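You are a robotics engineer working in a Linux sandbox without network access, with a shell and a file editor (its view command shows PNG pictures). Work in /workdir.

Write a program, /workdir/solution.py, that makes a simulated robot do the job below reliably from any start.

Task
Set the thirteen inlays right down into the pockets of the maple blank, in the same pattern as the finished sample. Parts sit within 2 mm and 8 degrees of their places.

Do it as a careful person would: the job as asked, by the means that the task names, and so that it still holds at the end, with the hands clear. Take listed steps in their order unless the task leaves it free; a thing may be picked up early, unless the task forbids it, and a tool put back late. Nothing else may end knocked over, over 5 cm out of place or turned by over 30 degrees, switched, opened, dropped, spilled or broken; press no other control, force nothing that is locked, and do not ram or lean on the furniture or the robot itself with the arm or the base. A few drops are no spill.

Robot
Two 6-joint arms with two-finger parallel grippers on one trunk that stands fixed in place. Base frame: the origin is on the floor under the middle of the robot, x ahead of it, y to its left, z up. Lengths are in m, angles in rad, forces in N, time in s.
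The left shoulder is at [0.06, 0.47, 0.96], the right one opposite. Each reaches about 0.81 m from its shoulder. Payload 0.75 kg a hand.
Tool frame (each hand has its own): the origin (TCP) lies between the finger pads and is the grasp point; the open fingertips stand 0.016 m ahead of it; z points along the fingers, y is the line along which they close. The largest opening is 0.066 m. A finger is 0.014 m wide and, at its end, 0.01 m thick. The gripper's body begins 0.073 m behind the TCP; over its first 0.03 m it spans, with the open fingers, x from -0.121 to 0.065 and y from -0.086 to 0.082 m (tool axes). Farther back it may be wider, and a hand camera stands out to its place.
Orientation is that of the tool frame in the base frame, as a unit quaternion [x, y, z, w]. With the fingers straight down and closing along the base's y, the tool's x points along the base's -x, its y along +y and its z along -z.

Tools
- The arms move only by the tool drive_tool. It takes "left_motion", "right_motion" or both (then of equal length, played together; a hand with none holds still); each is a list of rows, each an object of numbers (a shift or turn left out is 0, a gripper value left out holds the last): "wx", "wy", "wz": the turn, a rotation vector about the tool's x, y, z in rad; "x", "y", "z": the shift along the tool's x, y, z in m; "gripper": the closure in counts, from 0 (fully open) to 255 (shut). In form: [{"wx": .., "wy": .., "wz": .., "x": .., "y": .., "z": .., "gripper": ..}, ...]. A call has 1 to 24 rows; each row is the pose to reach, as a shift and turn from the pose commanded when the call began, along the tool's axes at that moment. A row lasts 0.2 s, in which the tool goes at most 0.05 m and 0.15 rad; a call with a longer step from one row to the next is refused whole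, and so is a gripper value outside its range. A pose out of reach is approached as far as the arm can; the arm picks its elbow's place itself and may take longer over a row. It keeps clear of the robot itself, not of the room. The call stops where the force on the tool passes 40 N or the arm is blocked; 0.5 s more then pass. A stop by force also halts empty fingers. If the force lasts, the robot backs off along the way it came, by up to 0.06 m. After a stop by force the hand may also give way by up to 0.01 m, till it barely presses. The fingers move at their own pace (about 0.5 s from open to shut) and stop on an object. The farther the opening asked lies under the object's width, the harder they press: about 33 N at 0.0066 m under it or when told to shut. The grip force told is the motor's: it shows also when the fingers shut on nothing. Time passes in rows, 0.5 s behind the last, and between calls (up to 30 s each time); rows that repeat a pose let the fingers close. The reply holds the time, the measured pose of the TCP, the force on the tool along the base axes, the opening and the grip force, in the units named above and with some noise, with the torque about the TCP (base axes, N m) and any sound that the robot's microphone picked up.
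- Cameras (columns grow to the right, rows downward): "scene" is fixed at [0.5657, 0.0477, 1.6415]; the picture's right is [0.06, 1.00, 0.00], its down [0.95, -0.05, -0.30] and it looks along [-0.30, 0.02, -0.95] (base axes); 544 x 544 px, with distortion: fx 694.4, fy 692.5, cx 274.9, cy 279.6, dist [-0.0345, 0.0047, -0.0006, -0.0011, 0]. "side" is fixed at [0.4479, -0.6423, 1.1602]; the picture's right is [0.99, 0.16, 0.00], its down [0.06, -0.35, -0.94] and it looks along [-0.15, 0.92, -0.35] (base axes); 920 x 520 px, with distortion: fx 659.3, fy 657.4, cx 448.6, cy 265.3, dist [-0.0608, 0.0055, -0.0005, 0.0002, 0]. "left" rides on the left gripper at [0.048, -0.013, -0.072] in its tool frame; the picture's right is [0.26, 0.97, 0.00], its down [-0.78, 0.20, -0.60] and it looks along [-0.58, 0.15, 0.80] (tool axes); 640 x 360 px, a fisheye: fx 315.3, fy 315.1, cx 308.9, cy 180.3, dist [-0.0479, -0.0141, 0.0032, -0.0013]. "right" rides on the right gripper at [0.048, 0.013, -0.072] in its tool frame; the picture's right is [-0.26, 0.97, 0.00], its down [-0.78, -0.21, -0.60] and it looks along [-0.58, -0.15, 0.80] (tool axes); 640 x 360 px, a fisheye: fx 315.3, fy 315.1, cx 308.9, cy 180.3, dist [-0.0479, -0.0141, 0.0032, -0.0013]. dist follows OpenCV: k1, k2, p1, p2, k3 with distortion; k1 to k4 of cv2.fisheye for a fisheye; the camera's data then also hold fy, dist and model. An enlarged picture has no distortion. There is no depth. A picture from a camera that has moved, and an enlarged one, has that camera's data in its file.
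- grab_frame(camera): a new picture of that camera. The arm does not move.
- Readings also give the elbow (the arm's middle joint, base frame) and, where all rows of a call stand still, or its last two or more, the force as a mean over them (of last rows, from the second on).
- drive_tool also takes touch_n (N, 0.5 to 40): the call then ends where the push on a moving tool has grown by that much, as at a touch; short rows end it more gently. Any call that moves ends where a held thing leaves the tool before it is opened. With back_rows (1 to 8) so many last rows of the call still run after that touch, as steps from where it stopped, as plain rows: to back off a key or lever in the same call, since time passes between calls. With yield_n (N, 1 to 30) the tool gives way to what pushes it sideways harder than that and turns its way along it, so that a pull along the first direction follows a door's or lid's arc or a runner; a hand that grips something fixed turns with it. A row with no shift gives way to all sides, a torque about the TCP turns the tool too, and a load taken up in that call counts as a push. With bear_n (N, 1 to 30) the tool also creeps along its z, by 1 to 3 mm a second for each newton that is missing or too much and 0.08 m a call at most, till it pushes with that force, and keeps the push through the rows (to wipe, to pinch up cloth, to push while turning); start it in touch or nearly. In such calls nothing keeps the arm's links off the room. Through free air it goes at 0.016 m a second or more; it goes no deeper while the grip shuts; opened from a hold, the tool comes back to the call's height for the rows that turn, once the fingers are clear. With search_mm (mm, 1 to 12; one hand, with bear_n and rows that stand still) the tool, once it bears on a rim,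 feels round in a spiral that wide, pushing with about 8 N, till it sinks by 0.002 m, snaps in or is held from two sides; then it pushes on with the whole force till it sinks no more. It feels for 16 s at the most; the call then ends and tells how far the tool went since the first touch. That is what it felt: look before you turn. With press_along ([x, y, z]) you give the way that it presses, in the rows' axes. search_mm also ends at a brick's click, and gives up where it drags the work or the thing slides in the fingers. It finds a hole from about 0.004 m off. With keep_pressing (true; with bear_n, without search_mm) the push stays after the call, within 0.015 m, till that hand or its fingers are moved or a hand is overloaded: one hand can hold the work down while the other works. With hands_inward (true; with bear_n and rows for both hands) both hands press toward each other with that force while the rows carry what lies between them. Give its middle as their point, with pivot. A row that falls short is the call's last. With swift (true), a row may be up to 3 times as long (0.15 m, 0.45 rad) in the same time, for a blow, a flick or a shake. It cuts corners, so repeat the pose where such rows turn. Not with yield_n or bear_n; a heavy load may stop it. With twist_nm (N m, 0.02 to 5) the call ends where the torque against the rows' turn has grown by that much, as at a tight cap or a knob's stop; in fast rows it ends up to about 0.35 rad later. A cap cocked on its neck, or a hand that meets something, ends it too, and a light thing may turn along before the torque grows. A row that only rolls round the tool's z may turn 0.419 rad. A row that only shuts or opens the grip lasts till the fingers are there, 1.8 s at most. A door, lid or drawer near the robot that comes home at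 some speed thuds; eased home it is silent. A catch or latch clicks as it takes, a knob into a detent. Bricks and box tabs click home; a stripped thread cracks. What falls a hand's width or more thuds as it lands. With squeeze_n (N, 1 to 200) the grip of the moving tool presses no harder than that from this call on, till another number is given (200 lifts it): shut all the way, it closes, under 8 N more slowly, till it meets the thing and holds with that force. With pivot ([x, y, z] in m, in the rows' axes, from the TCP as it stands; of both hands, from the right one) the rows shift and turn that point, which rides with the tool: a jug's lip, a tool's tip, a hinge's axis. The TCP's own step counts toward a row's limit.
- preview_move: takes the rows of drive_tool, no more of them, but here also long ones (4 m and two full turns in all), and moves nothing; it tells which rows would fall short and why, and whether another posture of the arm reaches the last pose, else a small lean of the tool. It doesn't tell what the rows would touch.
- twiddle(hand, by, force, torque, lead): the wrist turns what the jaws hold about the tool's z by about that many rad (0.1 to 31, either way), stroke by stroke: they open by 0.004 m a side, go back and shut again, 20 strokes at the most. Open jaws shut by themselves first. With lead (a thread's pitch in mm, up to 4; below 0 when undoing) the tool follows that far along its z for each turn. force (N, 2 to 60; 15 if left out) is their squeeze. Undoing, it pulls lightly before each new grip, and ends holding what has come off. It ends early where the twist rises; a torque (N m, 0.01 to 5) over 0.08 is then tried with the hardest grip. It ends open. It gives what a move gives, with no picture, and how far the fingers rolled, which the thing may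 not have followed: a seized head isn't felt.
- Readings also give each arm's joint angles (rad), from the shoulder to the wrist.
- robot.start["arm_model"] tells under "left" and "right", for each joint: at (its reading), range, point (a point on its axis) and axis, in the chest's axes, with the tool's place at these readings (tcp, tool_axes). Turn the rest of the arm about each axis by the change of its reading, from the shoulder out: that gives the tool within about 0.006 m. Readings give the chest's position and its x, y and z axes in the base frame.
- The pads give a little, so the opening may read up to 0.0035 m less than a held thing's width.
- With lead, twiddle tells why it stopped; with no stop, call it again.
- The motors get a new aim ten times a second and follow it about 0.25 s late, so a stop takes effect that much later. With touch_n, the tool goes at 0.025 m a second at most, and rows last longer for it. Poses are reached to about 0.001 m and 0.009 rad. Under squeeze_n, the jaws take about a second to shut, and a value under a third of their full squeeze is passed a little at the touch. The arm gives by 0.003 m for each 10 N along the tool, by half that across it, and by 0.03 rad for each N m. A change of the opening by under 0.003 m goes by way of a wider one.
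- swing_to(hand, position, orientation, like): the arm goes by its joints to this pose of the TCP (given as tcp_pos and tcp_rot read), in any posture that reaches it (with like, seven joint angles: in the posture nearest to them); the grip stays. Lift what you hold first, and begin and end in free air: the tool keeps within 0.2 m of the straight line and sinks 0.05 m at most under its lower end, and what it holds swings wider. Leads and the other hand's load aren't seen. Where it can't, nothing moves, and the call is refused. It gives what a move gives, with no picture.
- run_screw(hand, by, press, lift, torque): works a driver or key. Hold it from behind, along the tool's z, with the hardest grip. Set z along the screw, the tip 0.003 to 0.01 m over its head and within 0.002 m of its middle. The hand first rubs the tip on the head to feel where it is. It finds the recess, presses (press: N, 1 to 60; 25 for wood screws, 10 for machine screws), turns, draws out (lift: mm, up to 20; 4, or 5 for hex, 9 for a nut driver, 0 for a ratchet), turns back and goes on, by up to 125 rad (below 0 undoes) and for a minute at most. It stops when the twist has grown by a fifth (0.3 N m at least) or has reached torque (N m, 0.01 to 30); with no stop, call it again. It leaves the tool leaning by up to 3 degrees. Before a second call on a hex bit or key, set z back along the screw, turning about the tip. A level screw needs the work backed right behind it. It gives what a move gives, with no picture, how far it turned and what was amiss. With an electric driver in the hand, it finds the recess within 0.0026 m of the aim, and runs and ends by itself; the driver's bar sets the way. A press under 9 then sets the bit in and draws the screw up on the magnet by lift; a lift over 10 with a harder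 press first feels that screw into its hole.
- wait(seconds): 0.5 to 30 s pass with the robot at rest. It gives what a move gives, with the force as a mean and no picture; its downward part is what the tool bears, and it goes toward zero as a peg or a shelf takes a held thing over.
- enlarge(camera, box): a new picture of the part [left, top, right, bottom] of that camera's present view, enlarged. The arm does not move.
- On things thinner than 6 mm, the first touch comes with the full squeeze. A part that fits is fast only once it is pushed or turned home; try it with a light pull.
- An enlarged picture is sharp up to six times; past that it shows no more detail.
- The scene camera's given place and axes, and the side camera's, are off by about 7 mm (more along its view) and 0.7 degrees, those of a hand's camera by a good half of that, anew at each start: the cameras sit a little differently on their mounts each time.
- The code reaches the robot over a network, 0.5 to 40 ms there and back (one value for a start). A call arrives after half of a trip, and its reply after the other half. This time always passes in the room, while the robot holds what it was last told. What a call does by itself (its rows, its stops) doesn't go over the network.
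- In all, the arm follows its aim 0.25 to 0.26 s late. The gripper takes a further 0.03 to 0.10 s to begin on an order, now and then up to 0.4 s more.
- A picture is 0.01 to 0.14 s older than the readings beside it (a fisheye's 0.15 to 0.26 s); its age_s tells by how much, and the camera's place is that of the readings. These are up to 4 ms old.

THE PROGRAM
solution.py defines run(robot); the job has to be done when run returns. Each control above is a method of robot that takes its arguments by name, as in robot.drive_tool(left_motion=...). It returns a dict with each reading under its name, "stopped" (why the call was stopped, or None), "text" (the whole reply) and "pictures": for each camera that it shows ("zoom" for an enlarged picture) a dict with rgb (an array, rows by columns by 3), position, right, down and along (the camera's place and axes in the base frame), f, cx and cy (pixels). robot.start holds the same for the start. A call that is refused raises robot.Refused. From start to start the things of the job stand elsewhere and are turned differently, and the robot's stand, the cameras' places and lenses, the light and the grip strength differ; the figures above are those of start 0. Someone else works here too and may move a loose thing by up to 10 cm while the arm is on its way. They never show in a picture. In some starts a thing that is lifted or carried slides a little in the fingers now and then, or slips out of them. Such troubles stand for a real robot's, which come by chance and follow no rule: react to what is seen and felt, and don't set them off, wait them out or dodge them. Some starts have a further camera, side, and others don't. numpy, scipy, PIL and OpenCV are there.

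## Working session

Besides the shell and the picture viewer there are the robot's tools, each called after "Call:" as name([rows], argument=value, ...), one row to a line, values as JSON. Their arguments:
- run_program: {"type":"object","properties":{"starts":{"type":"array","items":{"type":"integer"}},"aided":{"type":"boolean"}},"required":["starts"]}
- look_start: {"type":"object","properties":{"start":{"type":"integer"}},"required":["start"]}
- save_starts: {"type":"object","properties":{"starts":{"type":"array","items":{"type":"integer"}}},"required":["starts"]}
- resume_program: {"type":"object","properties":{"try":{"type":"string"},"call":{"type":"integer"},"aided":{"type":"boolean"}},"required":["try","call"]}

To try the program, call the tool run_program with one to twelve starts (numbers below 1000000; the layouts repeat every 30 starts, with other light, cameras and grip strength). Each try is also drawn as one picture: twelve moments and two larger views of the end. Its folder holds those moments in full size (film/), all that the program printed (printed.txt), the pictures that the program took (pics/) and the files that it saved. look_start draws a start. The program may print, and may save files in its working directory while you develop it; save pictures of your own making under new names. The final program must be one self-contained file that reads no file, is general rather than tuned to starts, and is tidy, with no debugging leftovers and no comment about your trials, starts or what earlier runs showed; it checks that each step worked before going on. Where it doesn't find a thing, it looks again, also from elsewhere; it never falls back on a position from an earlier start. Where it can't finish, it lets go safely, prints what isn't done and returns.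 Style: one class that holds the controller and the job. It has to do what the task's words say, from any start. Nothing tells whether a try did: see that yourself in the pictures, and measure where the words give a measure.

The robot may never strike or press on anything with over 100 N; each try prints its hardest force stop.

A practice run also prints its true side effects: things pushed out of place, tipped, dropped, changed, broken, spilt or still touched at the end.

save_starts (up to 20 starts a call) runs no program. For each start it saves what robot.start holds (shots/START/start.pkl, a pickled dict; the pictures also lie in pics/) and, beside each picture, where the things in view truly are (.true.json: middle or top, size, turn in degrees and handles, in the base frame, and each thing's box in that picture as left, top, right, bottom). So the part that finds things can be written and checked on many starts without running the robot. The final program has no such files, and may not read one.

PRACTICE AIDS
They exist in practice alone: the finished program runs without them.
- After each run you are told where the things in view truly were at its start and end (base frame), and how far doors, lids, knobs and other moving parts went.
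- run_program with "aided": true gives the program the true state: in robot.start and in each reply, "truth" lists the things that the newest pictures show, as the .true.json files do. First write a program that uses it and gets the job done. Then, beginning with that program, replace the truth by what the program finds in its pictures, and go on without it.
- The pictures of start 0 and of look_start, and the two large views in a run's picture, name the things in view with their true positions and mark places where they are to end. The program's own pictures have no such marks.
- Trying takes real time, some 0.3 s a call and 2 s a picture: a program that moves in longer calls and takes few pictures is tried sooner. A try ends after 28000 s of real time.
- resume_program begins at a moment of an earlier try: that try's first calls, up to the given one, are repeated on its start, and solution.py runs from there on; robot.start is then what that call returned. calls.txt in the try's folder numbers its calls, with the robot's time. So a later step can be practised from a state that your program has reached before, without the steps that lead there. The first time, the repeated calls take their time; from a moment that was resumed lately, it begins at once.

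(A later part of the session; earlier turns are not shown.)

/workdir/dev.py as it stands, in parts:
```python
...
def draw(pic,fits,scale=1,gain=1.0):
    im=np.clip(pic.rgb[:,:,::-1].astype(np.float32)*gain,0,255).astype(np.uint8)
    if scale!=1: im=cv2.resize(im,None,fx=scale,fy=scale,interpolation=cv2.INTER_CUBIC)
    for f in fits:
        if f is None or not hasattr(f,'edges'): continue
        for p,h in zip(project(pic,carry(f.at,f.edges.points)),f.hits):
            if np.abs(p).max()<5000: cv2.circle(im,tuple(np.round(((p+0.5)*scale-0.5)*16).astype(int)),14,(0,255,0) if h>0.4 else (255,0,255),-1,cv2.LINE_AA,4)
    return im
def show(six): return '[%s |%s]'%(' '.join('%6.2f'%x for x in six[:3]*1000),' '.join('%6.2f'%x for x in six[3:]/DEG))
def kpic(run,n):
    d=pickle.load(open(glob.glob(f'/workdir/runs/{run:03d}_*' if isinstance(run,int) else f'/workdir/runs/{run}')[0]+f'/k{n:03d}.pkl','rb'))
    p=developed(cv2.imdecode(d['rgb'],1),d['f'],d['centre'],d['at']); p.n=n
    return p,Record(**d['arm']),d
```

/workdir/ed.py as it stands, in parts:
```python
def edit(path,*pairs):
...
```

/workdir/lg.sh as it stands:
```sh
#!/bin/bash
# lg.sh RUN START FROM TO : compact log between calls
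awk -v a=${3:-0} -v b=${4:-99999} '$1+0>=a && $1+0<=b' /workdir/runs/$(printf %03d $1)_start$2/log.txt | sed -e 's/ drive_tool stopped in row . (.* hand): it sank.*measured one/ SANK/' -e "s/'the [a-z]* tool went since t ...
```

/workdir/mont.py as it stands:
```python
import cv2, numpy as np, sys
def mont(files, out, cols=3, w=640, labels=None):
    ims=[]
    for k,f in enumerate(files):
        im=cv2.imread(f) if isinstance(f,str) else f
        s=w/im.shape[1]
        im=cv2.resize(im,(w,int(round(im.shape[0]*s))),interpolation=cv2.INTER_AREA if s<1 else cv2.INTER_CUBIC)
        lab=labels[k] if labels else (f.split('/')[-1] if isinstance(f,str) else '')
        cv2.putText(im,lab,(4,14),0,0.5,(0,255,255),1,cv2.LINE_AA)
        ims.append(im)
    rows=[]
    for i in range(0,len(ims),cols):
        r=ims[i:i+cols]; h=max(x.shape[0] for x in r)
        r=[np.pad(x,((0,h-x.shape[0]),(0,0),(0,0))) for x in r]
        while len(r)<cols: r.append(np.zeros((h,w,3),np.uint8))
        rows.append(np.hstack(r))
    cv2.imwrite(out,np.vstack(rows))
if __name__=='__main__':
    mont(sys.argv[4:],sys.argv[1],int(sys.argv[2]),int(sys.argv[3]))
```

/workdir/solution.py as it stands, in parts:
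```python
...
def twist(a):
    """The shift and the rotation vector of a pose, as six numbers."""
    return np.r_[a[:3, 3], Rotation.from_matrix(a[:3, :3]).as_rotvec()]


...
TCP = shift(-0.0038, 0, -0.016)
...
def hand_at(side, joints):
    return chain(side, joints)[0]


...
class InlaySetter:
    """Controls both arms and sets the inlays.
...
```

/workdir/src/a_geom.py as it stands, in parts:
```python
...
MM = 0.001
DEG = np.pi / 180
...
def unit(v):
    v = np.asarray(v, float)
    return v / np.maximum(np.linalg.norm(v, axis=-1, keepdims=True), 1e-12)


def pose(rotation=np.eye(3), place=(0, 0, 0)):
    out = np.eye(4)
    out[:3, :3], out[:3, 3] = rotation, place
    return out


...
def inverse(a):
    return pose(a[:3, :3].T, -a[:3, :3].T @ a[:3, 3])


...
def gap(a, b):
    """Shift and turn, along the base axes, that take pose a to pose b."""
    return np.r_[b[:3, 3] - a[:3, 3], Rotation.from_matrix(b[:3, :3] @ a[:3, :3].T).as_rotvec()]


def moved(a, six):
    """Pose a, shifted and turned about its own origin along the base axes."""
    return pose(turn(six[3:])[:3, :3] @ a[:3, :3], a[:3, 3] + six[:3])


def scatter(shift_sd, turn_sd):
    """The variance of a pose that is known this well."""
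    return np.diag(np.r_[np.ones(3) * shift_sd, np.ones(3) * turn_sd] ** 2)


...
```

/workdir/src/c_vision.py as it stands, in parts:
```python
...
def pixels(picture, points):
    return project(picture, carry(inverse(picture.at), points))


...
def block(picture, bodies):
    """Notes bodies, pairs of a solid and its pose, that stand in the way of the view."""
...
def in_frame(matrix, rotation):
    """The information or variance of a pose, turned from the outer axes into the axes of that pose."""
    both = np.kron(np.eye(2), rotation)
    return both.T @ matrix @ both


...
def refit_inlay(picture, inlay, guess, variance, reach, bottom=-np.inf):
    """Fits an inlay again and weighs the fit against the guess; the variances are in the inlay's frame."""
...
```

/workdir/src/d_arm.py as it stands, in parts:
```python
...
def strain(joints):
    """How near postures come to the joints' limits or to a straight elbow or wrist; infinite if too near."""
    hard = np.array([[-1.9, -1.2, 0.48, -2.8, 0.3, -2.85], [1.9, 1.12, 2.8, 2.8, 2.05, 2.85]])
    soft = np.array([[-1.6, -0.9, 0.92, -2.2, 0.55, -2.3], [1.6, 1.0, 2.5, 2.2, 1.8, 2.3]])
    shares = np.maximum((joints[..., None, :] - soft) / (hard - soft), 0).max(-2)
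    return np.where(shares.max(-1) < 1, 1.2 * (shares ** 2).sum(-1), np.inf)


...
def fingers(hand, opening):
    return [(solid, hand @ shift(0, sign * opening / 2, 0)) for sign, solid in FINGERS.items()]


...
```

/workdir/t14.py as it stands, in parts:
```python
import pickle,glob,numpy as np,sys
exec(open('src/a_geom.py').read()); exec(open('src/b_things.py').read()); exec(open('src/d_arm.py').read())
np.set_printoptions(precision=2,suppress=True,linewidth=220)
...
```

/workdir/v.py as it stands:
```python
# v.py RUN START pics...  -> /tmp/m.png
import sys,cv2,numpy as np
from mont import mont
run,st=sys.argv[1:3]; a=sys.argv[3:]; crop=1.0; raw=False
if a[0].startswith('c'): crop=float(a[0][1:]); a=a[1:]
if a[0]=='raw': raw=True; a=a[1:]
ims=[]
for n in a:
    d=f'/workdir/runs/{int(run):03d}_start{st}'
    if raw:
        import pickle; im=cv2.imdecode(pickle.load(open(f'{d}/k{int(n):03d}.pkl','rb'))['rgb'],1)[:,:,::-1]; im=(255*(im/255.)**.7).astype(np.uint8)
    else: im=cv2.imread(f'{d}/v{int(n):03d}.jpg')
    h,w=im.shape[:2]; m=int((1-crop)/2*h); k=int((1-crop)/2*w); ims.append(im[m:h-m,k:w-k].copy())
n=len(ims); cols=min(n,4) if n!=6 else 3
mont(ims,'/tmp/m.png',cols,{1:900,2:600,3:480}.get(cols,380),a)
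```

View /tmp/m.png

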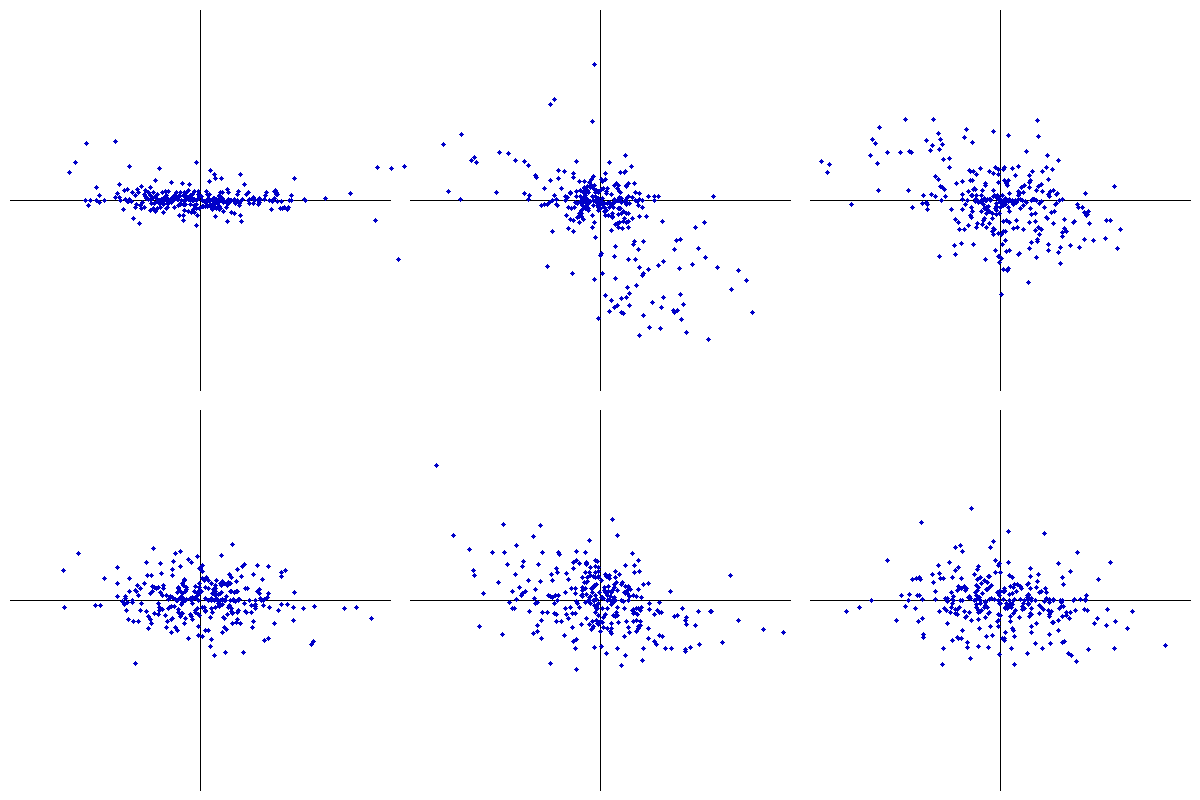

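```bash
cd /workdir && for s in 1 17; do echo == $s; ./lg.sh 15 $s 40 400 | grep -E "off|SANK|drive_tool|SIT|plan|held|fingers" | cut -c1-150; done; grep -h "sank" runs/015_start12/log.txt | head -1; cat dev.py
```

```text
== 1
 40 66 plan 2 teal bar (478.5 -63.7 753.5) t0 y175 s0.96 cost 0.4 right w8 slant 24>24 roll -0 seat
 43 81 plan 2 teal bar (478.9 -64.2 753.5) t0 y175 s0.91 cost 0.3 right w8 slant 24>24 roll 0 seat
 49 92 fingers 0.0 -> 6.7 hand (481.0 -64.0 753.8)
 52 96 held pic 17 True s0.92 c0.17 n50 first [-0.1 0.1 0.3 |0.1 0.0 0.0] o6.7
 52 96 off (2.1 2.7 21.1) tilt 0.7
 54 98 held pic 18 True s0.93 c0.24 n50 first [-0.0 -0.0 0.0 |-0.0 -0.0 -0.2] o6.7
 54 98 off (-0.2 0.1 7.1) tilt 0.2
 56 116 ! drive_tool None [[-0.005, -0.0026, 0.0]']
 58 118 off (-0.4 -0.2 2.3) tilt 1.7
 59 119 fingers 16.0 -> 15.6 hand (550.6 -63.3 792.2)
 62 121 SITS 2 pic 20 s0.96 c1.00 n48 [-0.1 0.0 1.2 |-0.7 -0.8 0.1]
 62 121 plan 4 black bar (394.1 -104.0 746.5) t0 y-98 s0.92 cost 1.9 right w8 slant 42>42 roll -0 seat
 65 130 plan 4 black bar (392.9 -103.2 746.5) t0 y-98 s0.81 cost 1.9 right w8 slant 42>42 roll -0 seat
 72 143 fingers 0.0 -> 6.7 hand (394.2 -98.3 749.6)
 76 155 held pic 24 True s0.72 c0.90 n54 first [-0.4 0.1 0.2 |0.0 0.1 -0.2] o6.7
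 76 155 off (0.8 5.3 17.3) tilt 1.3
 78 157 held pic 25 True s0.78 c0.88 n54 first [0.0 0.0 -0.0 |-0.0 0.3 0.2] o6.7
 78 157 off (-0.7 -0.0 7.9) tilt 0.5
 81 160 off (-0.7 -0.1 0.3) tilt 0.1
 82 161 fingers 16.0 -> 15.3 hand (553.5 -9.9 792.5)
 85 164 SITS 4 pic 27 s0.87 c1.00 n39 [-0.0 0.0 0.4 |0.2 -0.4 -0.1]
 85 164 plan 8 black bar (380.9 236.0 746.5) t0 y-175 s0.75 cost 0.3 left w8 slant 18>18 roll 0 seat
 89 173 plan 8 black bar (380.6 236.0 746.5) t0 y-175 s0.88 cost 0.2 left w8 slant 18>18 roll 0 seat
 95 184 fingers 0.0 -> 6.8 hand (378.1 237.3 747.8)
 100 198 held pic 31 True s0.92 c1.00 n52 first [1.0 -0.0 0.9 |-0.0 0.0 0.0] o6.8
 100 198 off (1.4 -3.5 15.9) tilt 0.5
 102 200 held pic 32 True s0.89 c1.00 n52 first [0.0 -0.0 -0.0 |-0.0 -0.0 0.1] o6.8
 102 200 off (-0.2 0.6 6.5) tilt 0.2
 104 214 ! SANK [[-0.0006, -0.001, -0.0045]']
 106 215 off (-0.2 -0.1 -1.0) tilt 0.1
 107 216 fingers 16.0 -> 15.8 hand (553.0 80.2 790.1)
 110 219 SITS 8 pic 34 s0.97 c1.00 n38 [0.1 -0.0 -0.1 |0.3 0.3 0.1]
 110 219 plan 10 teal bar (474.0 10.7 753.5) t0 y-100 s0.96 cost 0.3 left w8 slant 24>24 roll -0 seat
 114 236 plan 10 teal bar (474.8 9.1 753.5) t0 y-100 s0.82 cost 0.4 left w8 slant 24>24 roll 0 seat
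 124 250 fingers 0.0 -> 6.9 hand (474.8 6.8 755.0)
 130 270 held pic 38 True s0.89 c1.00 n48 first [-0.3 -0.1 -0.0 |-0.1 0.1 0.0] o6.9
 130 270 off (-2.8 -1.7 18.8) tilt 1.0
 136 278 held pic 39 True s0.84 c1.00 n48 first [-0.1 0.0 0.0 |0.1 0.1 0.0] o6.9
 136 278 off (3.1 -0.7 10.6) tilt 0.4
 142 286 held pic 40 True s0.88 c1.00 n48 first [0.1 -0.0 -0.0 |-0.0 -0.1 -0.0] o6.9
 142 286 off (0.9 -0.4 9.2) tilt 0.2
 144 302 ! SANK [[-0.0027, 0.0008, -0.0035]']
 146 302 off (0.1 -0.3 0.6) tilt 1.7
 147 304 fingers 16.0 -> 15.9 hand (556.1 128.8 793.1)
 150 306 SITS 10 pic 42 s0.92 c1.00 n45 [0.0 -0.0 0.7 |0.4 -0.0 -0.0]
 150 306 plan 3 purple diamond (429.8 -67.0 753.5) t0 y-170 s0.99 cost 0.4 right w15 slant 24>24 roll -0 seat
 155 318 plan 3 purple diamond (427.7 -65.6 753.5) t0 y11 s0.89 cost 0.3 right w15 slant 24>24 roll 0 seat
 167 339 fingers 0.0 -> 14.3 hand (430.1 -65.2 754.7)
 170 344 held pic 46 True s0.83 c0.98 n86 first [1.6 -0.2 0.5 |0.3 -0.0 0.8] o14.3
 170 344 off (0.5 -1.4 14.2) tilt 0.3
 173 348 held pic 47 True s0.85 c0.99 n72 first [-0.3 0.3 0.5 |-0.3 -0.3 -1.6] o14.3
 173 348 off (1.3 0.0 8.8) tilt 0.6
 175 355 ! SANK [[0.0006, 0.0002, -0.0053]']
 177 356 off (0.4 1.1 -0.0) tilt 1.1
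 178 357 fingers 23.1 -> 23.4 hand (553.8 -32.3 791.9)
 181 359 SITS 3 pic 49 s0.98 c1.00 n47 [-0.1 0.1 1.0 |-0.3 -0.6 0.2]
 181 359 plan 9 purple diamond (428.6 139.8 753.5) t0 y6 s0.95 cost 0.2 left w15 slant 12>12 roll -0 seat
 185 369 plan 9 purple diamond (428.2 139.0 753.5) t0 y-174 s0.89 cost 0.1 left w15 slant 12>12 roll 0 seat
 192 380 fingers 0.0 -> 14.1 hand (428.3 139.8 753.7)
 195 384 held pic 53 True s0.70 c0.67 n91 first [-0.1 0.1 -0.3 |-0.2 0.1 -0.3] o14.1
 195 384 off (0.6 -4.1 16.1) tilt 0.4
 200 392 held pic 54 True s0.75 c0.69 n77 first [-0.0 -0.1 0.0 |0.1 0.0 -0.1] o14.1
 200 392 off (-0.7 -0.3 7.4) tilt 0.1
 203 394 off (0.4 -0.1 -0.6) tilt 0.3
 204 396 fingers 23.1 -> 23.1 hand (551.4 105.9 788.9)
 207 398 SITS 9 pic 56 s0.95 c1.00 n46 [0.1 0.1 -0.0 |-0.2 -0.6 -0.0]
 207 398 plan 1 black dot (429.5 -15.4 753.5) t0 y169 s0.99 cost 0.4 right w12 slant 24>24 roll -0 seat
 212 411 plan 1 black dot (429.6 -16.5 753.5) t0 y169 s0.94 cost 0.3 right w12 slant 24>24 roll 0 seat
 226 439 fingers 0.0 -> 11.0 hand (429.6 -11.6 755.4)
 229 443 held pic 60 True s0.78 c1.00 n35 first [-0.8 -0.1 0.1 |0.1 -0.5 0.2] o11.0
 229 443 off (1.0 1.2 18.5) tilt 1.1
 235 451 held pic 61 True s0.80 c1.00 n34 first [0.0 -0.0 -0.1 |0.0 -0.0 0.1] o11.0
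 235 451 off (0.1 -1.0 5.8) tilt 0.7
 237 470 ! drive_tool None [[-0.0047, -0.0025, 0.0002]']
 239 471 off (-0.0 0.0 1.5) tilt 2.5
 240 472 fingers 20.0 -> 20.3 hand (547.3 -77.8 794.0)
 243 474 SITS 1 pic 63 s0.79 c1.00 n25 [0.1 -0.0 0.2 |-0.0 0.9 -0.0]
== 17
 43 76 plan 2 teal bar (419.9 -160.8 753.5) t0 y150 s0.93 cost 0.1 right w8 slant 0>0 roll -0 seat
 47 94 plan 2 teal bar (420.3 -160.9 753.5) t0 y-30 s0.91 cost 0.0 right w8 slant 0>0 roll -0 seat
 54 109 fingers 0.0 -> 6.7 hand (419.1 -160.0 752.9)
 57 115 held pic 18 True s0.85 c1.00 n57 first [-0.2 0.0 -0.2 |-0.0 0.2 -0.1] o6.7
 57 115 off (-0.2 0.2 17.1) tilt 0.2
 59 117 held pic 19 True s0.87 c0.99 n57 first [-0.0 -0.0 -0.1 |0.0 -0.1 0.1] o6.7
 59 117 off (0.3 0.4 9.0) tilt 0.2
 61 131 ! SANK [[-0.0033, -0.0019, -0.0048]']
 63 132 off (0.2 0.4 -0.1) tilt 1.9
 64 133 fingers 16.0 -> 16.0 hand (500.1 -157.1 788.5)
 67 136 SITS 2 pic 21 s0.95 c1.00 n41 [-0.0 0.0 -0.0 |-0.9 -0.7 -0.2]
 67 136 plan 4 black bar (325.1 -218.2 746.5) t0 y-149 s0.94 cost 0.0 right w8 slant 0>0 roll -0 seat
 69 140 plan 4 black bar (325.9 -216.9 746.5) t0 y-149 s0.63 cost 0.0 right w8 slant 0>0 roll 0 seat
 75 148 fingers 0.0 -> 7.0 hand (325.2 -217.7 746.2)
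 78 153 held pic 25 True s0.70 c0.58 n55 first [-0.4 0.0 -0.2 |-0.0 0.2 0.0] o7.0
 78 153 off (0.6 0.7 10.4) tilt 0.2
 80 155 held pic 26 True s0.75 c0.55 n55 first [0.0 -0.0 -0.0 |0.1 0.0 -0.1] o7.0
 80 155 off (0.4 0.5 7.7) tilt 0.2
 82 164 ! SANK [[-0.0003, -0.001, -0.0049]']
 84 165 off (0.2 0.1 -0.2) tilt 1.0
 85 166 fingers 16.0 -> 15.7 hand (498.5 -107.8 789.4)
 88 169 SITS 4 pic 28 s0.95 c1.00 n40 [0.0 -0.1 1.0 |-0.0 0.7 -0.1]
 88 169 plan 8 black bar (314.6 94.2 746.5) t0 y42 s0.87 cost 0.6 right w8 slant 24>24 roll -0 seat
 90 174 plan 8 black bar (309.3 92.0 746.5) t0 y43 s0.73 cost 1.5 right w8 slant 18>18 roll -0 seat
 96 182 fingers 0.0 -> 7.1 hand (312.5 96.4 747.6)
 99 187 held pic 32 True s0.83 c0.83 n57 first [-0.7 0.0 -0.5 |0.0 -0.3 0.2] o7.1
 99 187 off (2.0 1.0 22.5) tilt 0.6
 101 189 held pic 33 True s0.85 c0.46 n57 first [0.4 0.0 0.1 |-0.0 0.5 0.3] o7.1
 101 189 off (-1.1 -0.3 6.5) tilt 0.6
 104 192 off (-0.0 0.1 -0.3) tilt 0.3
 105 193 fingers 16.0 -> 15.8 hand (500.5 -16.2 789.9)
 108 196 SITS 8 pic 35 s0.97 c0.95 n39 [0.0 0.0 0.3 |-1.1 0.4 -0.4]
 108 196 plan 10 teal bar (419.1 -88.5 753.5) t0 y78 s0.88 cost 1.2 right w22 slant 36>36 roll -0 seat
 111 203 plan 10 teal bar (419.0 -87.8 753.5) t0 y-100 s0.87 cost 1.2 right w22 slant 36>36 roll 0 seat
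 117 214 fingers 0.0 -> 20.9 hand (421.4 -85.1 755.9)
 122 232 held pic 39 True s0.92 c0.90 n72 first [-0.1 -0.1 0.5 |0.1 1.1 0.3] o20.9
 122 232 off (4.1 -2.8 17.8) tilt 0.7
 125 235 held pic 40 True s0.96 c0.92 n72 first [0.2 -0.1 -0.4 |-0.0 0.4 -0.0] o20.9
 125 235 off (0.1 -0.9 8.0) tilt 0.3
 127 253 ! drive_tool None [[-0.0012, -0.0012, -0.0001]']
 129 255 off (0.2 0.5 2.2) tilt 1.6
 130 256 fingers 30.0 -> 30.2 hand (500.9 33.3 793.2)
 133 259 SITS 10 pic 42 s0.96 c1.00 n40 [0.1 -0.0 -0.1 |0.6 0.3 0.1]
 133 259 plan 3 purple diamond (315.5 -76.6 746.5) t0 y-92 s0.79 cost 0.0 right w15 slant 0>0 roll -0 seat
 135 265 plan 3 purple diamond (313.7 -74.7 746.5) t0 y-94 s0.91 cost 0.0 right w15 slant 0>0 roll 0 seat
 141 275 fingers 0.0 -> 13.8 hand (313.3 -76.2 745.9)
 144 281 held pic 46 True s0.76 c0.98 n76 first [-0.4 0.1 0.2 |0.1 0.1 -0.4] o13.8
 144 281 off (-0.9 2.9 15.8) tilt 0.3
 148 287 held pic 47 True s0.80 c0.99 n76 first [-0.0 0.0 0.0 |-0.0 0.1 -0.0] o13.8
 148 287 off (0.7 0.2 7.9) tilt 0.1
 150 295 ! SANK [[-0.0003, -0.0001, -0.0045]']
 152 296 off (-0.1 0.4 -0.4) tilt 0.4
 153 297 fingers 23.1 -> 23.0 hand (499.9 -133.2 789.7)
 156 300 SITS 3 pic 49 s0.89 c1.00 n44 [0.0 0.1 1.0 |0.5 0.4 0.2]
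 156 300 plan 9 purple diamond (323.4 19.5 746.5) t0 y170 s0.77 cost 0.3 left w15 slant 18>18 roll -0 seat
 161 311 plan 9 purple diamond (321.8 19.6 746.5) t0 y-9 s0.93 cost 0.2 left w15 slant 18>18 roll 0 seat
 168 322 fingers 0.0 -> 14.2 hand (321.1 18.5 747.2)
 171 327 held pic 53 True s0.78 c0.54 n90 first [-0.4 0.1 -0.5 |-0.2 -0.1 -0.4] o14.2
 171 327 off (2.3 -2.8 18.6) tilt 0.6
 174 330 held pic 54 True s0.81 c0.56 n90 first [-0.1 0.0 -0.0 |0.1 -0.1 0.1] o14.2
 174 330 off (0.6 0.4 8.2) tilt 0.3
 176 344 ! SANK [[-0.0017, -0.0008, -0.0049]']
 178 345 off (0.2 -0.5 0.2) tilt 0.3
 179 346 fingers 23.1 -> 23.2 hand (498.0 4.9 788.1)
 182 349 SITS 9 pic 56 s0.95 c1.00 n48 [-0.1 -0.1 0.7 |0.1 -0.6 0.0]
 182 349 plan 1 black dot (374.2 -114.3 753.5) t0 y171 s0.93 cost 0.1 right w12 slant 0>0 roll -0 seat
 187 360 plan 1 black dot (373.4 -114.0 753.5) t0 y-109 s0.86 cost 0.0 right w12 slant 0>0 roll 0 seat
 194 377 fingers 0.0 -> 11.0 hand (370.9 -111.1 752.0)
 197 381 held pic 60 True s0.69 c1.00 n50 first [0.4 -0.1 0.2 |0.1 0.4 0.0] o11.0
 197 381 off (0.9 -1.7 16.0) tilt 0.4
 202 398 held pic 61 True s0.62 c0.95 n48 first [0.1 0.0 -0.1 |0.0 -0.2 -0.0] o11.0
 202 398 off (-0.7 0.9 8.4) tilt 0.4
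 204 417 ! drive_tool None [[-0.0044, 0.0051, 0.0001]']
 206 418 off (-5.1 6.0 5.4) tilt 0.4
 208 420 held pic 63 True s0.69 c1.00 n48 first [-0.1 0.0 0.0 |0.1 0.1 0.0] o11.0
 208 420 off (-2.7 7.8 22.8) tilt 1.0
 212 426 held pic 64 True s0.63 c0.69 n48 first [0.1 -0.0 -0.1 |-0.1 -0.1 -0.0] o11.0
 212 426 off (-0.5 0.6 9.7) tilt 0.1
 214 435 ! SANK [[0.0004, -0.0008, -0.0049]']
 216 436 off (0.2 0.2 0.1) tilt 0.3
 217 437 fingers 20.0 -> 19.9 hand (500.2 -177.6 789.2)
 220 440 SITS 1 pic 66 s0.95 c1.00 n25 [0.1 -0.0 0.2 |0.2 1.0 -0.0]
 239   489   ! drive_tool stopped in row 4 (right hand): it sank and bears again, or is held from two sides; the commanded pose is now the measured one ['the right tool went since the first touch: [0.0005, -0.0018, -0.0049]']
import glob, json, pickle, time, sys
for f in sorted(glob.glob('/workdir/src/*.py')): exec(compile(open(f).read(),f,'exec'))
np.set_printoptions(precision=4,suppress=True,linewidth=200)
from mont import mont
def load(png):
    d=json.load(open(png[:-4]+'.json'))
    d={k:(np.array(v) if isinstance(v,list) else v) for k,v in d.items()}
    d['rgb']=cv2.imread(png)[:,:,::-1].copy()
    return d
def draw(pic,fits,scale=1,gain=1.0):
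    im=np.clip(pic.rgb[:,:,::-1].astype(np.float32)*gain,0,255).astype(np.uint8)
    if scale!=1: im=cv2.resize(im,None,fx=scale,fy=scale,interpolation=cv2.INTER_CUBIC)
    for f in fits:
        if f is None or not hasattr(f,'edges'): continue
        for p,h in zip(project(pic,carry(f.at,f.edges.points)),f.hits):
            if np.abs(p).max()<5000: cv2.circle(im,tuple(np.round(((p+0.5)*scale-0.5)*16).astype(int)),14,(0,255,0) if h>0.4 else (255,0,255),-1,cv2.LINE_AA,4)
    return im
def show(six): return '[%s |%s]'%(' '.join('%6.2f'%x for x in six[:3]*1000),' '.join('%6.2f'%x for x in six[3:]/DEG))
def kpic(run,n):
    d=pickle.load(open(glob.glob(f'/workdir/runs/{run:03d}_*' if isinstance(run,int) else f'/workdir/runs/{run}')[0]+f'/k{n:03d}.pkl','rb'))
    p=developed(cv2.imdecode(d['rgb'],1),d['f'],d['centre'],d['at']); p.n=n
    return p,Record(**d['arm']),d
```

```bash
cd /workdir && cat > t16.py <<'EOF'
from dev import *
p,arm,d=kpic('015_start12',54); print(p.rgb.shape,p.f)
hand=p.at@inverse(arm.mount); held=arm.held
block(p,fingers(hand,held.width+0.2*MM))
variance = in_frame(scatter([1 * MM, 0.2 * MM, 1 * MM], [0.7 * DEG, 1.5 * DEG, 1.5 * DEG]), held.gripped[:3, :3])
f=refit_inlay(p,held,hand@held.gripped,variance,0); print(f.support,f.count,f.merit,show(gap(hand@held.gripped,f.pose)))
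c=pixels(p,f.pose[:3,3]).astype(int); S=5
def crop(im): return im[(c[1]-85)*S:(c[1]+85)*S,(c[0]-60)*S:(c[0]+60)*S]
sight = unit((held.at[:3, 3] - arm.mount[:3, 3]) * [1, 0, 1])
fs=[refit_inlay(p, held, hand @ moved(held.gripped, np.r_[sight * ahead * MM, 0, angle * DEG, 0]), 9 * variance, 7 * MM) for ahead in (0, 4, -4) for angle in (0, 10, -10, 22, -22)]
for g in fs: print('%.2f %d %.1f'%(g.support,g.count,g.merit),show(gap(held.gripped,inverse(hand)@g.pose)))
g=max(fs,key=lambda g:g.merit)
cv2.imwrite('/tmp/m.png',np.hstack([crop(draw(p,[],S)),crop(draw(p,[f],S)),crop(draw(p,[g],S))]))
EOF
python3 t16.py
```

```text
(640, 640, 3) 604.7
0.614999307739692 56.409374969123 -5.814633145781178 [  0.30   0.49   0.82 | -1.34   0.46   1.83]
0.75 62 1.6 [  0.81  -0.28   3.14 | -0.08  -0.72  -0.47]
0.80 62 0.8 [  0.75   0.38   4.12 | -2.53   9.99  -2.98]
0.83 65 7.8 [ -0.15   0.34   3.32 | -3.22 -11.03  -1.69]
0.62 68 -21.3 [  1.36  -0.47  -3.26 | -1.81  28.71  -5.67]
0.88 78 11.9 [ -0.47   0.96   5.17 | -4.83 -20.82  -2.35]
0.81 62 6.1 [  0.14  -0.08   5.05 |  0.06  -0.73  -0.46]
0.80 75 -2.1 [ -0.71   0.60   8.06 |  0.71  14.18  -1.30]
0.78 69 5.0 [ -0.75   0.03   5.54 | -0.08 -11.25   0.44]
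0.77 77 -7.1 [ -1.32   0.92   7.97 | -0.39  22.34  -2.30]
0.84 71 7.8 [ -1.57   1.17   7.33 | -4.02 -22.45  -1.94]
0.76 64 2.6 [  1.19  -0.27   2.50 | -0.08  -0.08  -0.82]
0.81 67 0.7 [  1.44   0.15   2.74 | -1.14  10.87  -2.21]
0.82 69 7.6 [  0.86   0.23   1.35 | -3.42 -10.30  -1.78]
0.64 69 -19.7 [  2.83  -0.55  -4.67 | -2.19  20.99  -5.36]
0.81 54 12.6 [  2.47  -1.28  -4.55 | -2.94 -24.88   0.38]
```

View /tmp/m.png

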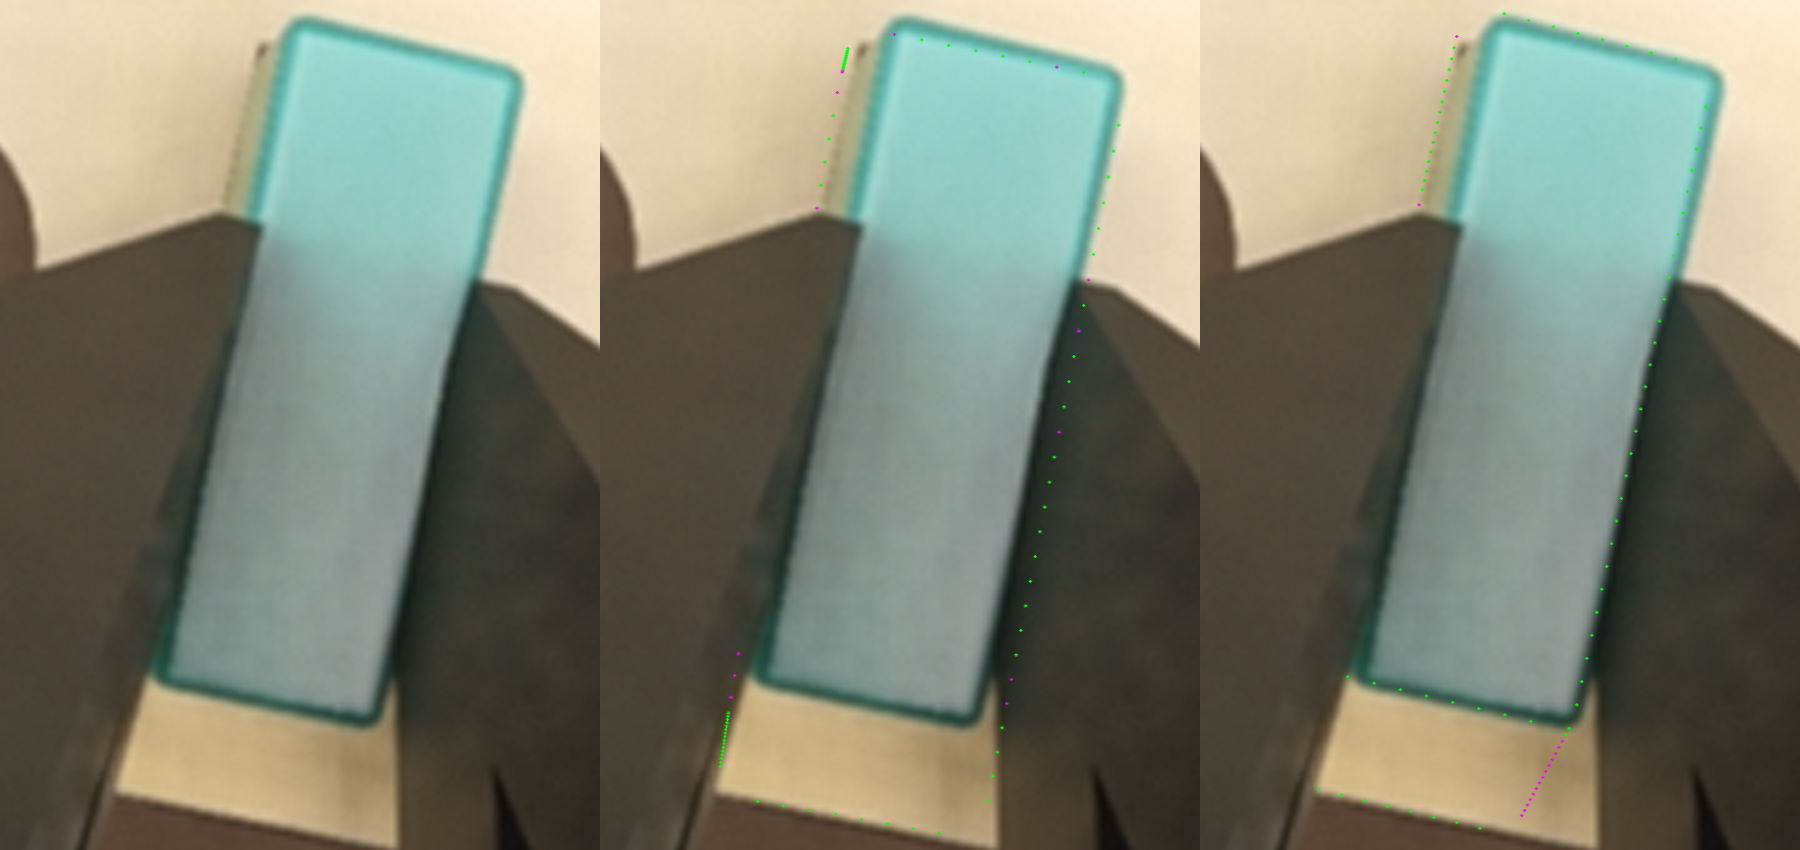

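```bash
cd /workdir && python3 v.py 15 12 42 71 72 && cp /tmp/m.png /tmp/m1.png && python3 v.py 15 17 c0.6 61 62 63 64 && python3 - <<'EOF'
import cv2,numpy as np
a=cv2.imread('/tmp/m1.png'); b=cv2.imread('/tmp/m.png'); w=max(a.shape[1],b.shape[1])
cv2.imwrite('/tmp/m.png',np.vstack([np.pad(x,((0,0),(0,w-x.shape[1]),(0,0))) for x in (a,b)]))
EOF
```

```text
(no output)
```

View /tmp/m.png

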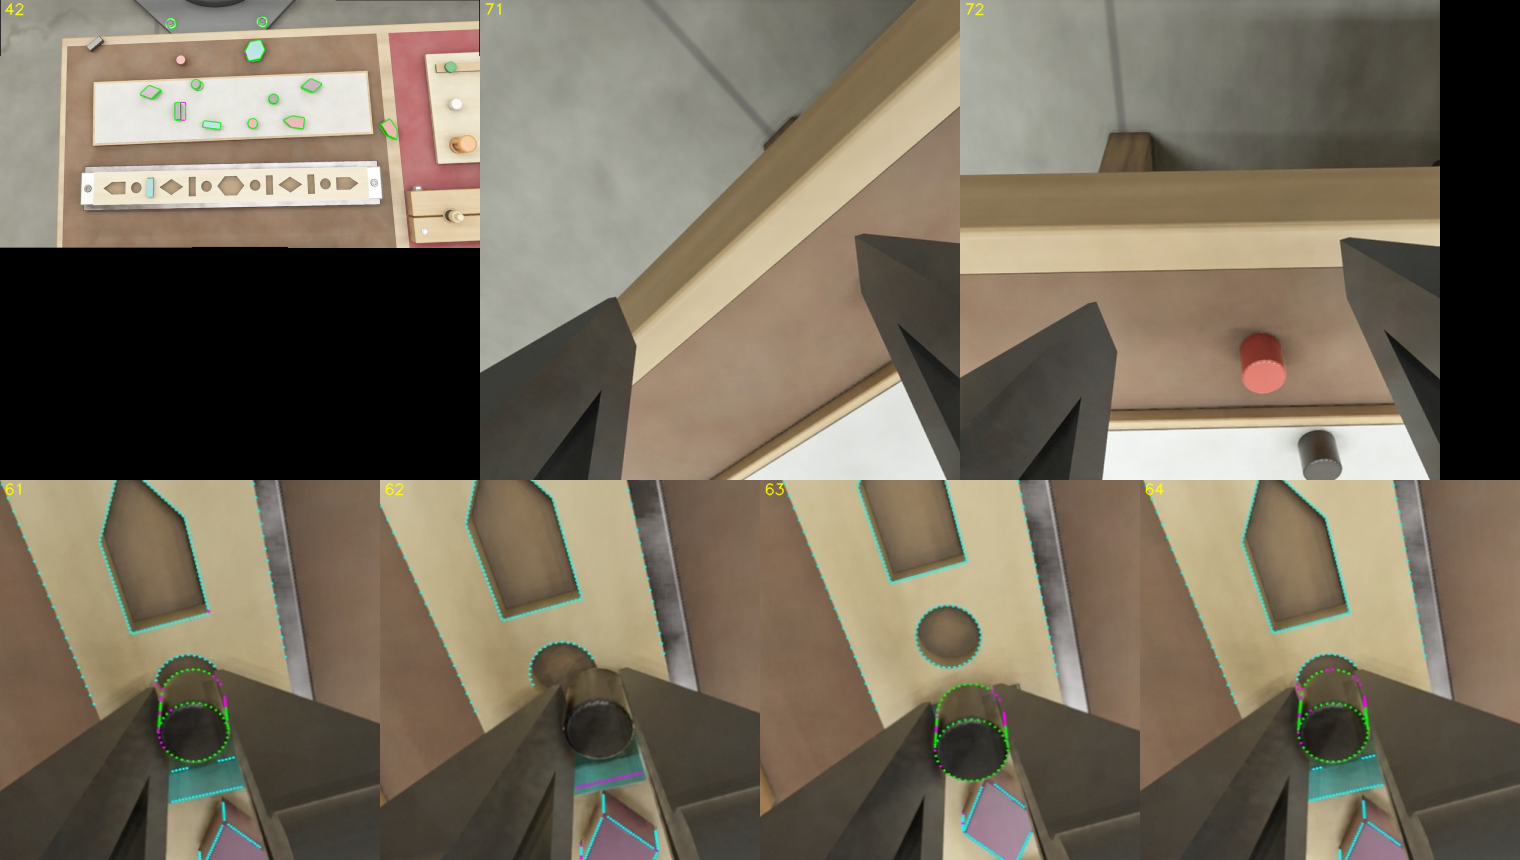

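```bash
cd /workdir && cp solution.py /tmp/keep_solution.py && cat > exp/model.py <<'EOF'
def run(robot):
    m=robot.start['arm_model']
    for j in m['left']['joints'] if isinstance(m['left'],dict) and 'joints' in m['left'] else [m['left']]: print(j)
    arm='left'; s=InlaySetter(robot); a=s.arms['left']
    now=hand_at('left',a.joints)@TCP
    for sh in (1.1,1.15,1.2,1.24,1.28):
        for el in (0.35,0.6):
            q=np.array([-0.6,sh,el,0.5,0.8,0]); T=hand_at('left',q)@TCP
            t=twist(inverse(now)@T)
            r=robot.preview_move(left_motion=[dict(zip(('x','y','z','wx','wy','wz'),t.tolist()))])
            print(sh,el,T[:3,3].round(3),r['text'][:160].replace('\n',' '))
EOF
(for f in src/*.py; do cat $f; echo; echo; done; cat exp/model.py) > solution.py
```

```text
(no output)
```

Call:
run_program(starts=[0])

```text
start 0: the program ran to its end; ended at 0 s after 10 calls; force stops 0; side effects: none; picture: runs/016_start0/film.png
truly, at the start (base frame, m): red arrow inlay middle [0.491, 0.116, 0.753], turned -89.0 degrees; black dot inlay middle [0.428, 0.087, 0.753], turned 86.0 degrees; teal bar inlay middle [0.497, -0.043, 0.752], turned 112.0 degrees; purple diamond inlay middle [0.428, -0.069, 0.753], turned 100.0 degrees; black bar inlay middle [0.373, 0.195, 0.746], turned 6.0 degrees; red dot inlay middle [0.473, 0.061, 0.753], turned 91.0 degrees; teal lozenge inlay middle [0.366, 0.012, 0.746], turned -81.0 degrees; red dot inlay middle [0.473, -0.095, 0.753], turned 82.0 degrees; black bar inlay middle [0.379, -0.107, 0.746], turned 77.0 degrees; purple diamond inlay middle [0.391, 0.119, 0.746], turned -174.0 degrees; teal bar inlay middle [0.473, 0.009, 0.753], turned -10.0 degrees; black dot inlay middle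 [0.415, -0.027, 0.753], turned 159.0 degrees; red arrow inlay middle [0.505, 0.219, 0.747], turned 112.0 degrees; green cue tip middle [0.412, 0.319, 0.761], turned -90.0 degrees; white ferrule middle [0.46, 0.319, 0.759], turned -90.0 degrees; felt-topped inlay board middle [0.451, 0.035, 0.743], turned -90.0 degrees
truly, at the end (base frame, m): red arrow inlay middle [0.491, 0.116, 0.753], turned -89.0 degrees; black dot inlay middle [0.428, 0.087, 0.753], turned 86.0 degrees; teal bar inlay middle [0.497, -0.043, 0.752], turned 112.0 degrees; purple diamond inlay middle [0.428, -0.069, 0.753], turned 100.0 degrees; black bar inlay middle [0.373, 0.195, 0.746], turned 6.0 degrees; red dot inlay middle [0.473, 0.061, 0.753], turned 91.0 degrees; teal lozenge inlay middle [0.366, 0.012, 0.746], turned -81.0 degrees; red dot inlay middle [0.473, -0.095, 0.753], turned 82.0 degrees; black bar inlay middle [0.379, -0.107, 0.746], turned 77.0 degrees; purple diamond inlay middle [0.391, 0.119, 0.746], turned -174.0 degrees; teal bar inlay middle [0.473, 0.009, 0.753], turned -10.0 degrees; black dot inlay middle [0.415, -0.027, 0.753], turned 159.0 degrees; red arrow inlay middle [0.505, 0.219, 0.747], turned 112.0 degrees; green cue tip middle [0.412, 0.319, 0.761], turned -90.0 degrees; white ferrule middle [0.46, 0.319, 0.759], turned -90.0 degrees; felt-topped inlay board middle [0.451, 0.035, 0.743], turned -90.0 degrees
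{'at': [0.87197, 0.10315, 0.0, 1.44688, 0.0014, 1.61391, 0.869], 'range': [[-3.05433, 3.05433], [-1.81514, 1.22173], [0.0, 0.0], [0.03491, 3.10669], [-3.05433, 3.05433], [-1.8326, 2.19911], [-3.05433, 3.05433]], 'point': [[0.06, 0.47, -0.048], [0.06, 0.47, 0.0], [0.06, 0.47, 0.0], [0.118, 0.401, 0.2923], [0.2466, 0.2479, 0.2964], [0.3109, 0.1714, 0.2985], [0.3093, 0.173, 0.1938]], 'axis': [[0.0, 0.0, -1.0], [0.7656, 0.6433, 0.0], [0.0, 0.0, 0.0], [0.7656, 0.6433, 0.0], [-0.6431, 0.7655, -0.0208], [0.7656, 0.6433, -0.0015], [0.0155, -0.0161, 0.9998]], 'slides': [False, False, False, False, False, False, False], 'tcp': [0.3079, 0.1746, 0.0988], 'tool_axes': [[-0.9999, 0.0021, 0.0147], [0.0023, 0.9999, 0.0161], [-0.0147, 0.0161, -0.9998]]}
1.1 0.35 [0.714 0.106 0.971] every row is in reach
1.1 0.6 [0.688 0.124 0.861] every row is in reach
1.15 0.35 [0.714 0.106 0.933] every row is in reach
1.15 0.6 [0.683 0.127 0.826] every row is in reach
1.2 0.35 [0.712 0.107 0.896] every row is in reach
1.2 0.6 [0.677 0.131 0.79 ] every row is in reach
1.24 0.35 [0.71  0.109 0.866] every row is in reach
1.24 0.6 [0.671 0.135 0.762] every row is in reach
1.28 0.35 [0.706 0.111 0.837] left hand would fall short: row 1 (row 1: joint 2 at its end (1 is at the shoulder); short by 0.007 m and 0.017 rad; another posture of the arm reaches the last
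1.28 0.6 [0.664 0.14  0.735] left hand would fall short: row 1 (row 1: joint 2 at its end (1 is at the shoulder); short by 0.011 m and 0.017 rad; no clear posture reaches the last pose from
```

```bash
cd /workdir && cat t12.py && cat ed.py && python3 - <<'EOF'
from ed import edit
edit('src/d_arm.py',"[1.9, 1.12, 2.8, 2.8, 2.05, 2.85]","[1.9, 1.19, 2.8, 2.8, 2.05, 2.85]")
edit('src/d_arm.py',"[1.6, 1.0, 2.5, 2.2, 1.8, 2.3]","[1.6, 1.05, 2.5, 2.2, 1.8, 2.3]")
EOF
(time python3 t12.py 3 8 10 14 > /tmp/a.txt) 2>&1 | grep real & (python3 t12.py 22 24 28 4 > /tmp/b.txt); wait; cat /tmp/a.txt /tmp/b.txt | cut -c1-220
```

```text
# offline planning over the layouts (flat and lying inlays from truth)
from dev import *
L=pickle.load(open('layouts.pkl','rb'))
def job(i):
    class R: start=pickle.load(open(f'/workdir/shots/{i}/start.pkl','rb'))
    j=InlaySetter(R); p=as_picture(R.start['pictures']['scene'])
    sc,B=match_row(p,contrast(p,8),shift(.55,0,.788),(.2,.25),np.arange(-10,11)*DEG)
    j.assume_blank(B); j.bench=j.blank; j.colours='red black teal purple black red teal red black purple teal black red'.split()
    j.find_board(p); j.sample=j.blank@shift(.1,0,.02)
    for t in L[i]:
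        if not t['name'].endswith(' inlay'): continue
        c,sh=t['name'].split()[:2]; T=shift(t['centre'])@about('z',(t['yaw']+90)*DEG)
        if t['tilt']>70:
            n=np.r_[side_normals(OUTLINES[sh])[1 if sh=='bar' else 0],0]; T=T@turn(np.cross(n,-UP)*np.pi/2); T=laid(sh,T,TABLE if t['centre'][2]<.7505 else BOARD_HEIGHT)
        elif t['tilt']>5: T=T@turn(np.r_[ring(1,7)[i%7],0]*t['tilt']*DEG)
        j.loose.append(Record(colour=c,shape=sh,pose=T,resting=not 5<t['tilt']<70,support=1.,tilt=t['tilt']))
    return j
if __name__=='__main__':
  for i in map(int,sys.argv[1:]):
    j=job(i); out=[]; t0=time.time()
    while j.open_pockets():
        task=j.next_task()
        if task is None:
            for x in j.loose:
                free={s:Record(costs=np.zeros(len(GRASPS[x.shape].costs)),goals=[None]*999,poses=np.zeros((999,4,4))) for s in SIDES}
                puts=[min(j.deliveries(j.room(),a,x.shape,GRASPS[x.shape],[j.seat_goal(k)]).costs.min() for a in j.arms.values()) for k in j.candidates([k for k in range(13) if j.kind(k)==(x.colour,x.shape)][0])[1]]
                out.append(f"\n   STUCK {x.shape} {x.tilt} rel {carry(inverse(j.blank),x.pose[:3,3])*1000} abs {x.pose[:2,3]} pick {j.best_pick(j.room(x),x.shape,x.pose,free).cost:.1f} puts {np.array(puts)}")
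            break
        k,inl,pl=task; o=f"{inl.shape[:2]}{k}{'' if inl.tilt==0 else '/%d'%inl.tilt}:{pl.cost:.1f}"
        n=0
        while pl.goal.pocket is None and n<4:
            inl.pose=pl.goal.at; inl.resting=True; pl=j.plan(inl,k); o+='>'; n+=1
        (out if pl.cost>2.5 or n>1 or float(o.split(':')[1].strip('>'))>4 else []).append(o+f"{pl.arm.side[0]}{slant(pl.end@pl.grasp)/DEG:.0f}"); j.forget(inl); j.done.add(k)
    print(i,'%.3f %.0fs'%(j.blank[0,3],time.time()-t0),' '.join(out),flush=True)
def edit(path,*pairs):
    s=open('/workdir/'+path).read()
    for a,b in zip(pairs[::2],pairs[1::2]):
        if isinstance(a,tuple):
            i=s.index(a[0]); k=s.index(a[1],i+1) if a[1] else len(s); s=s[:i]+b+s[k:]
        else:
            assert s.count(a)==1,(s.count(a),a); s=s.replace(a,b)
    open('/workdir/'+path,'w').write(s)
real	0m49.191s
3 0.610 18s ar0:5.6>r36 ba4:5.7r48
8 0.605 17s ar12/90:6.2l42 ba10:6.3>l42
10 0.606 6s ba4/24:4.3r48 ar0:4.0>r42
14 0.593 7s ba2/90:4.4>r36 ba4:4.5r42 di9/90:3.2l36
22 0.594 2s 
24 0.612 22s ba10:4.9>l54 di9/90:4.9>l42 ar12:5.1>l36 ar0/90:5.6>r24 ba8:6.3>r42
28 0.594 8s ba10:3.8>l48 ar12:5.1>l48
4 0.501 11s do7:5.8l18
```

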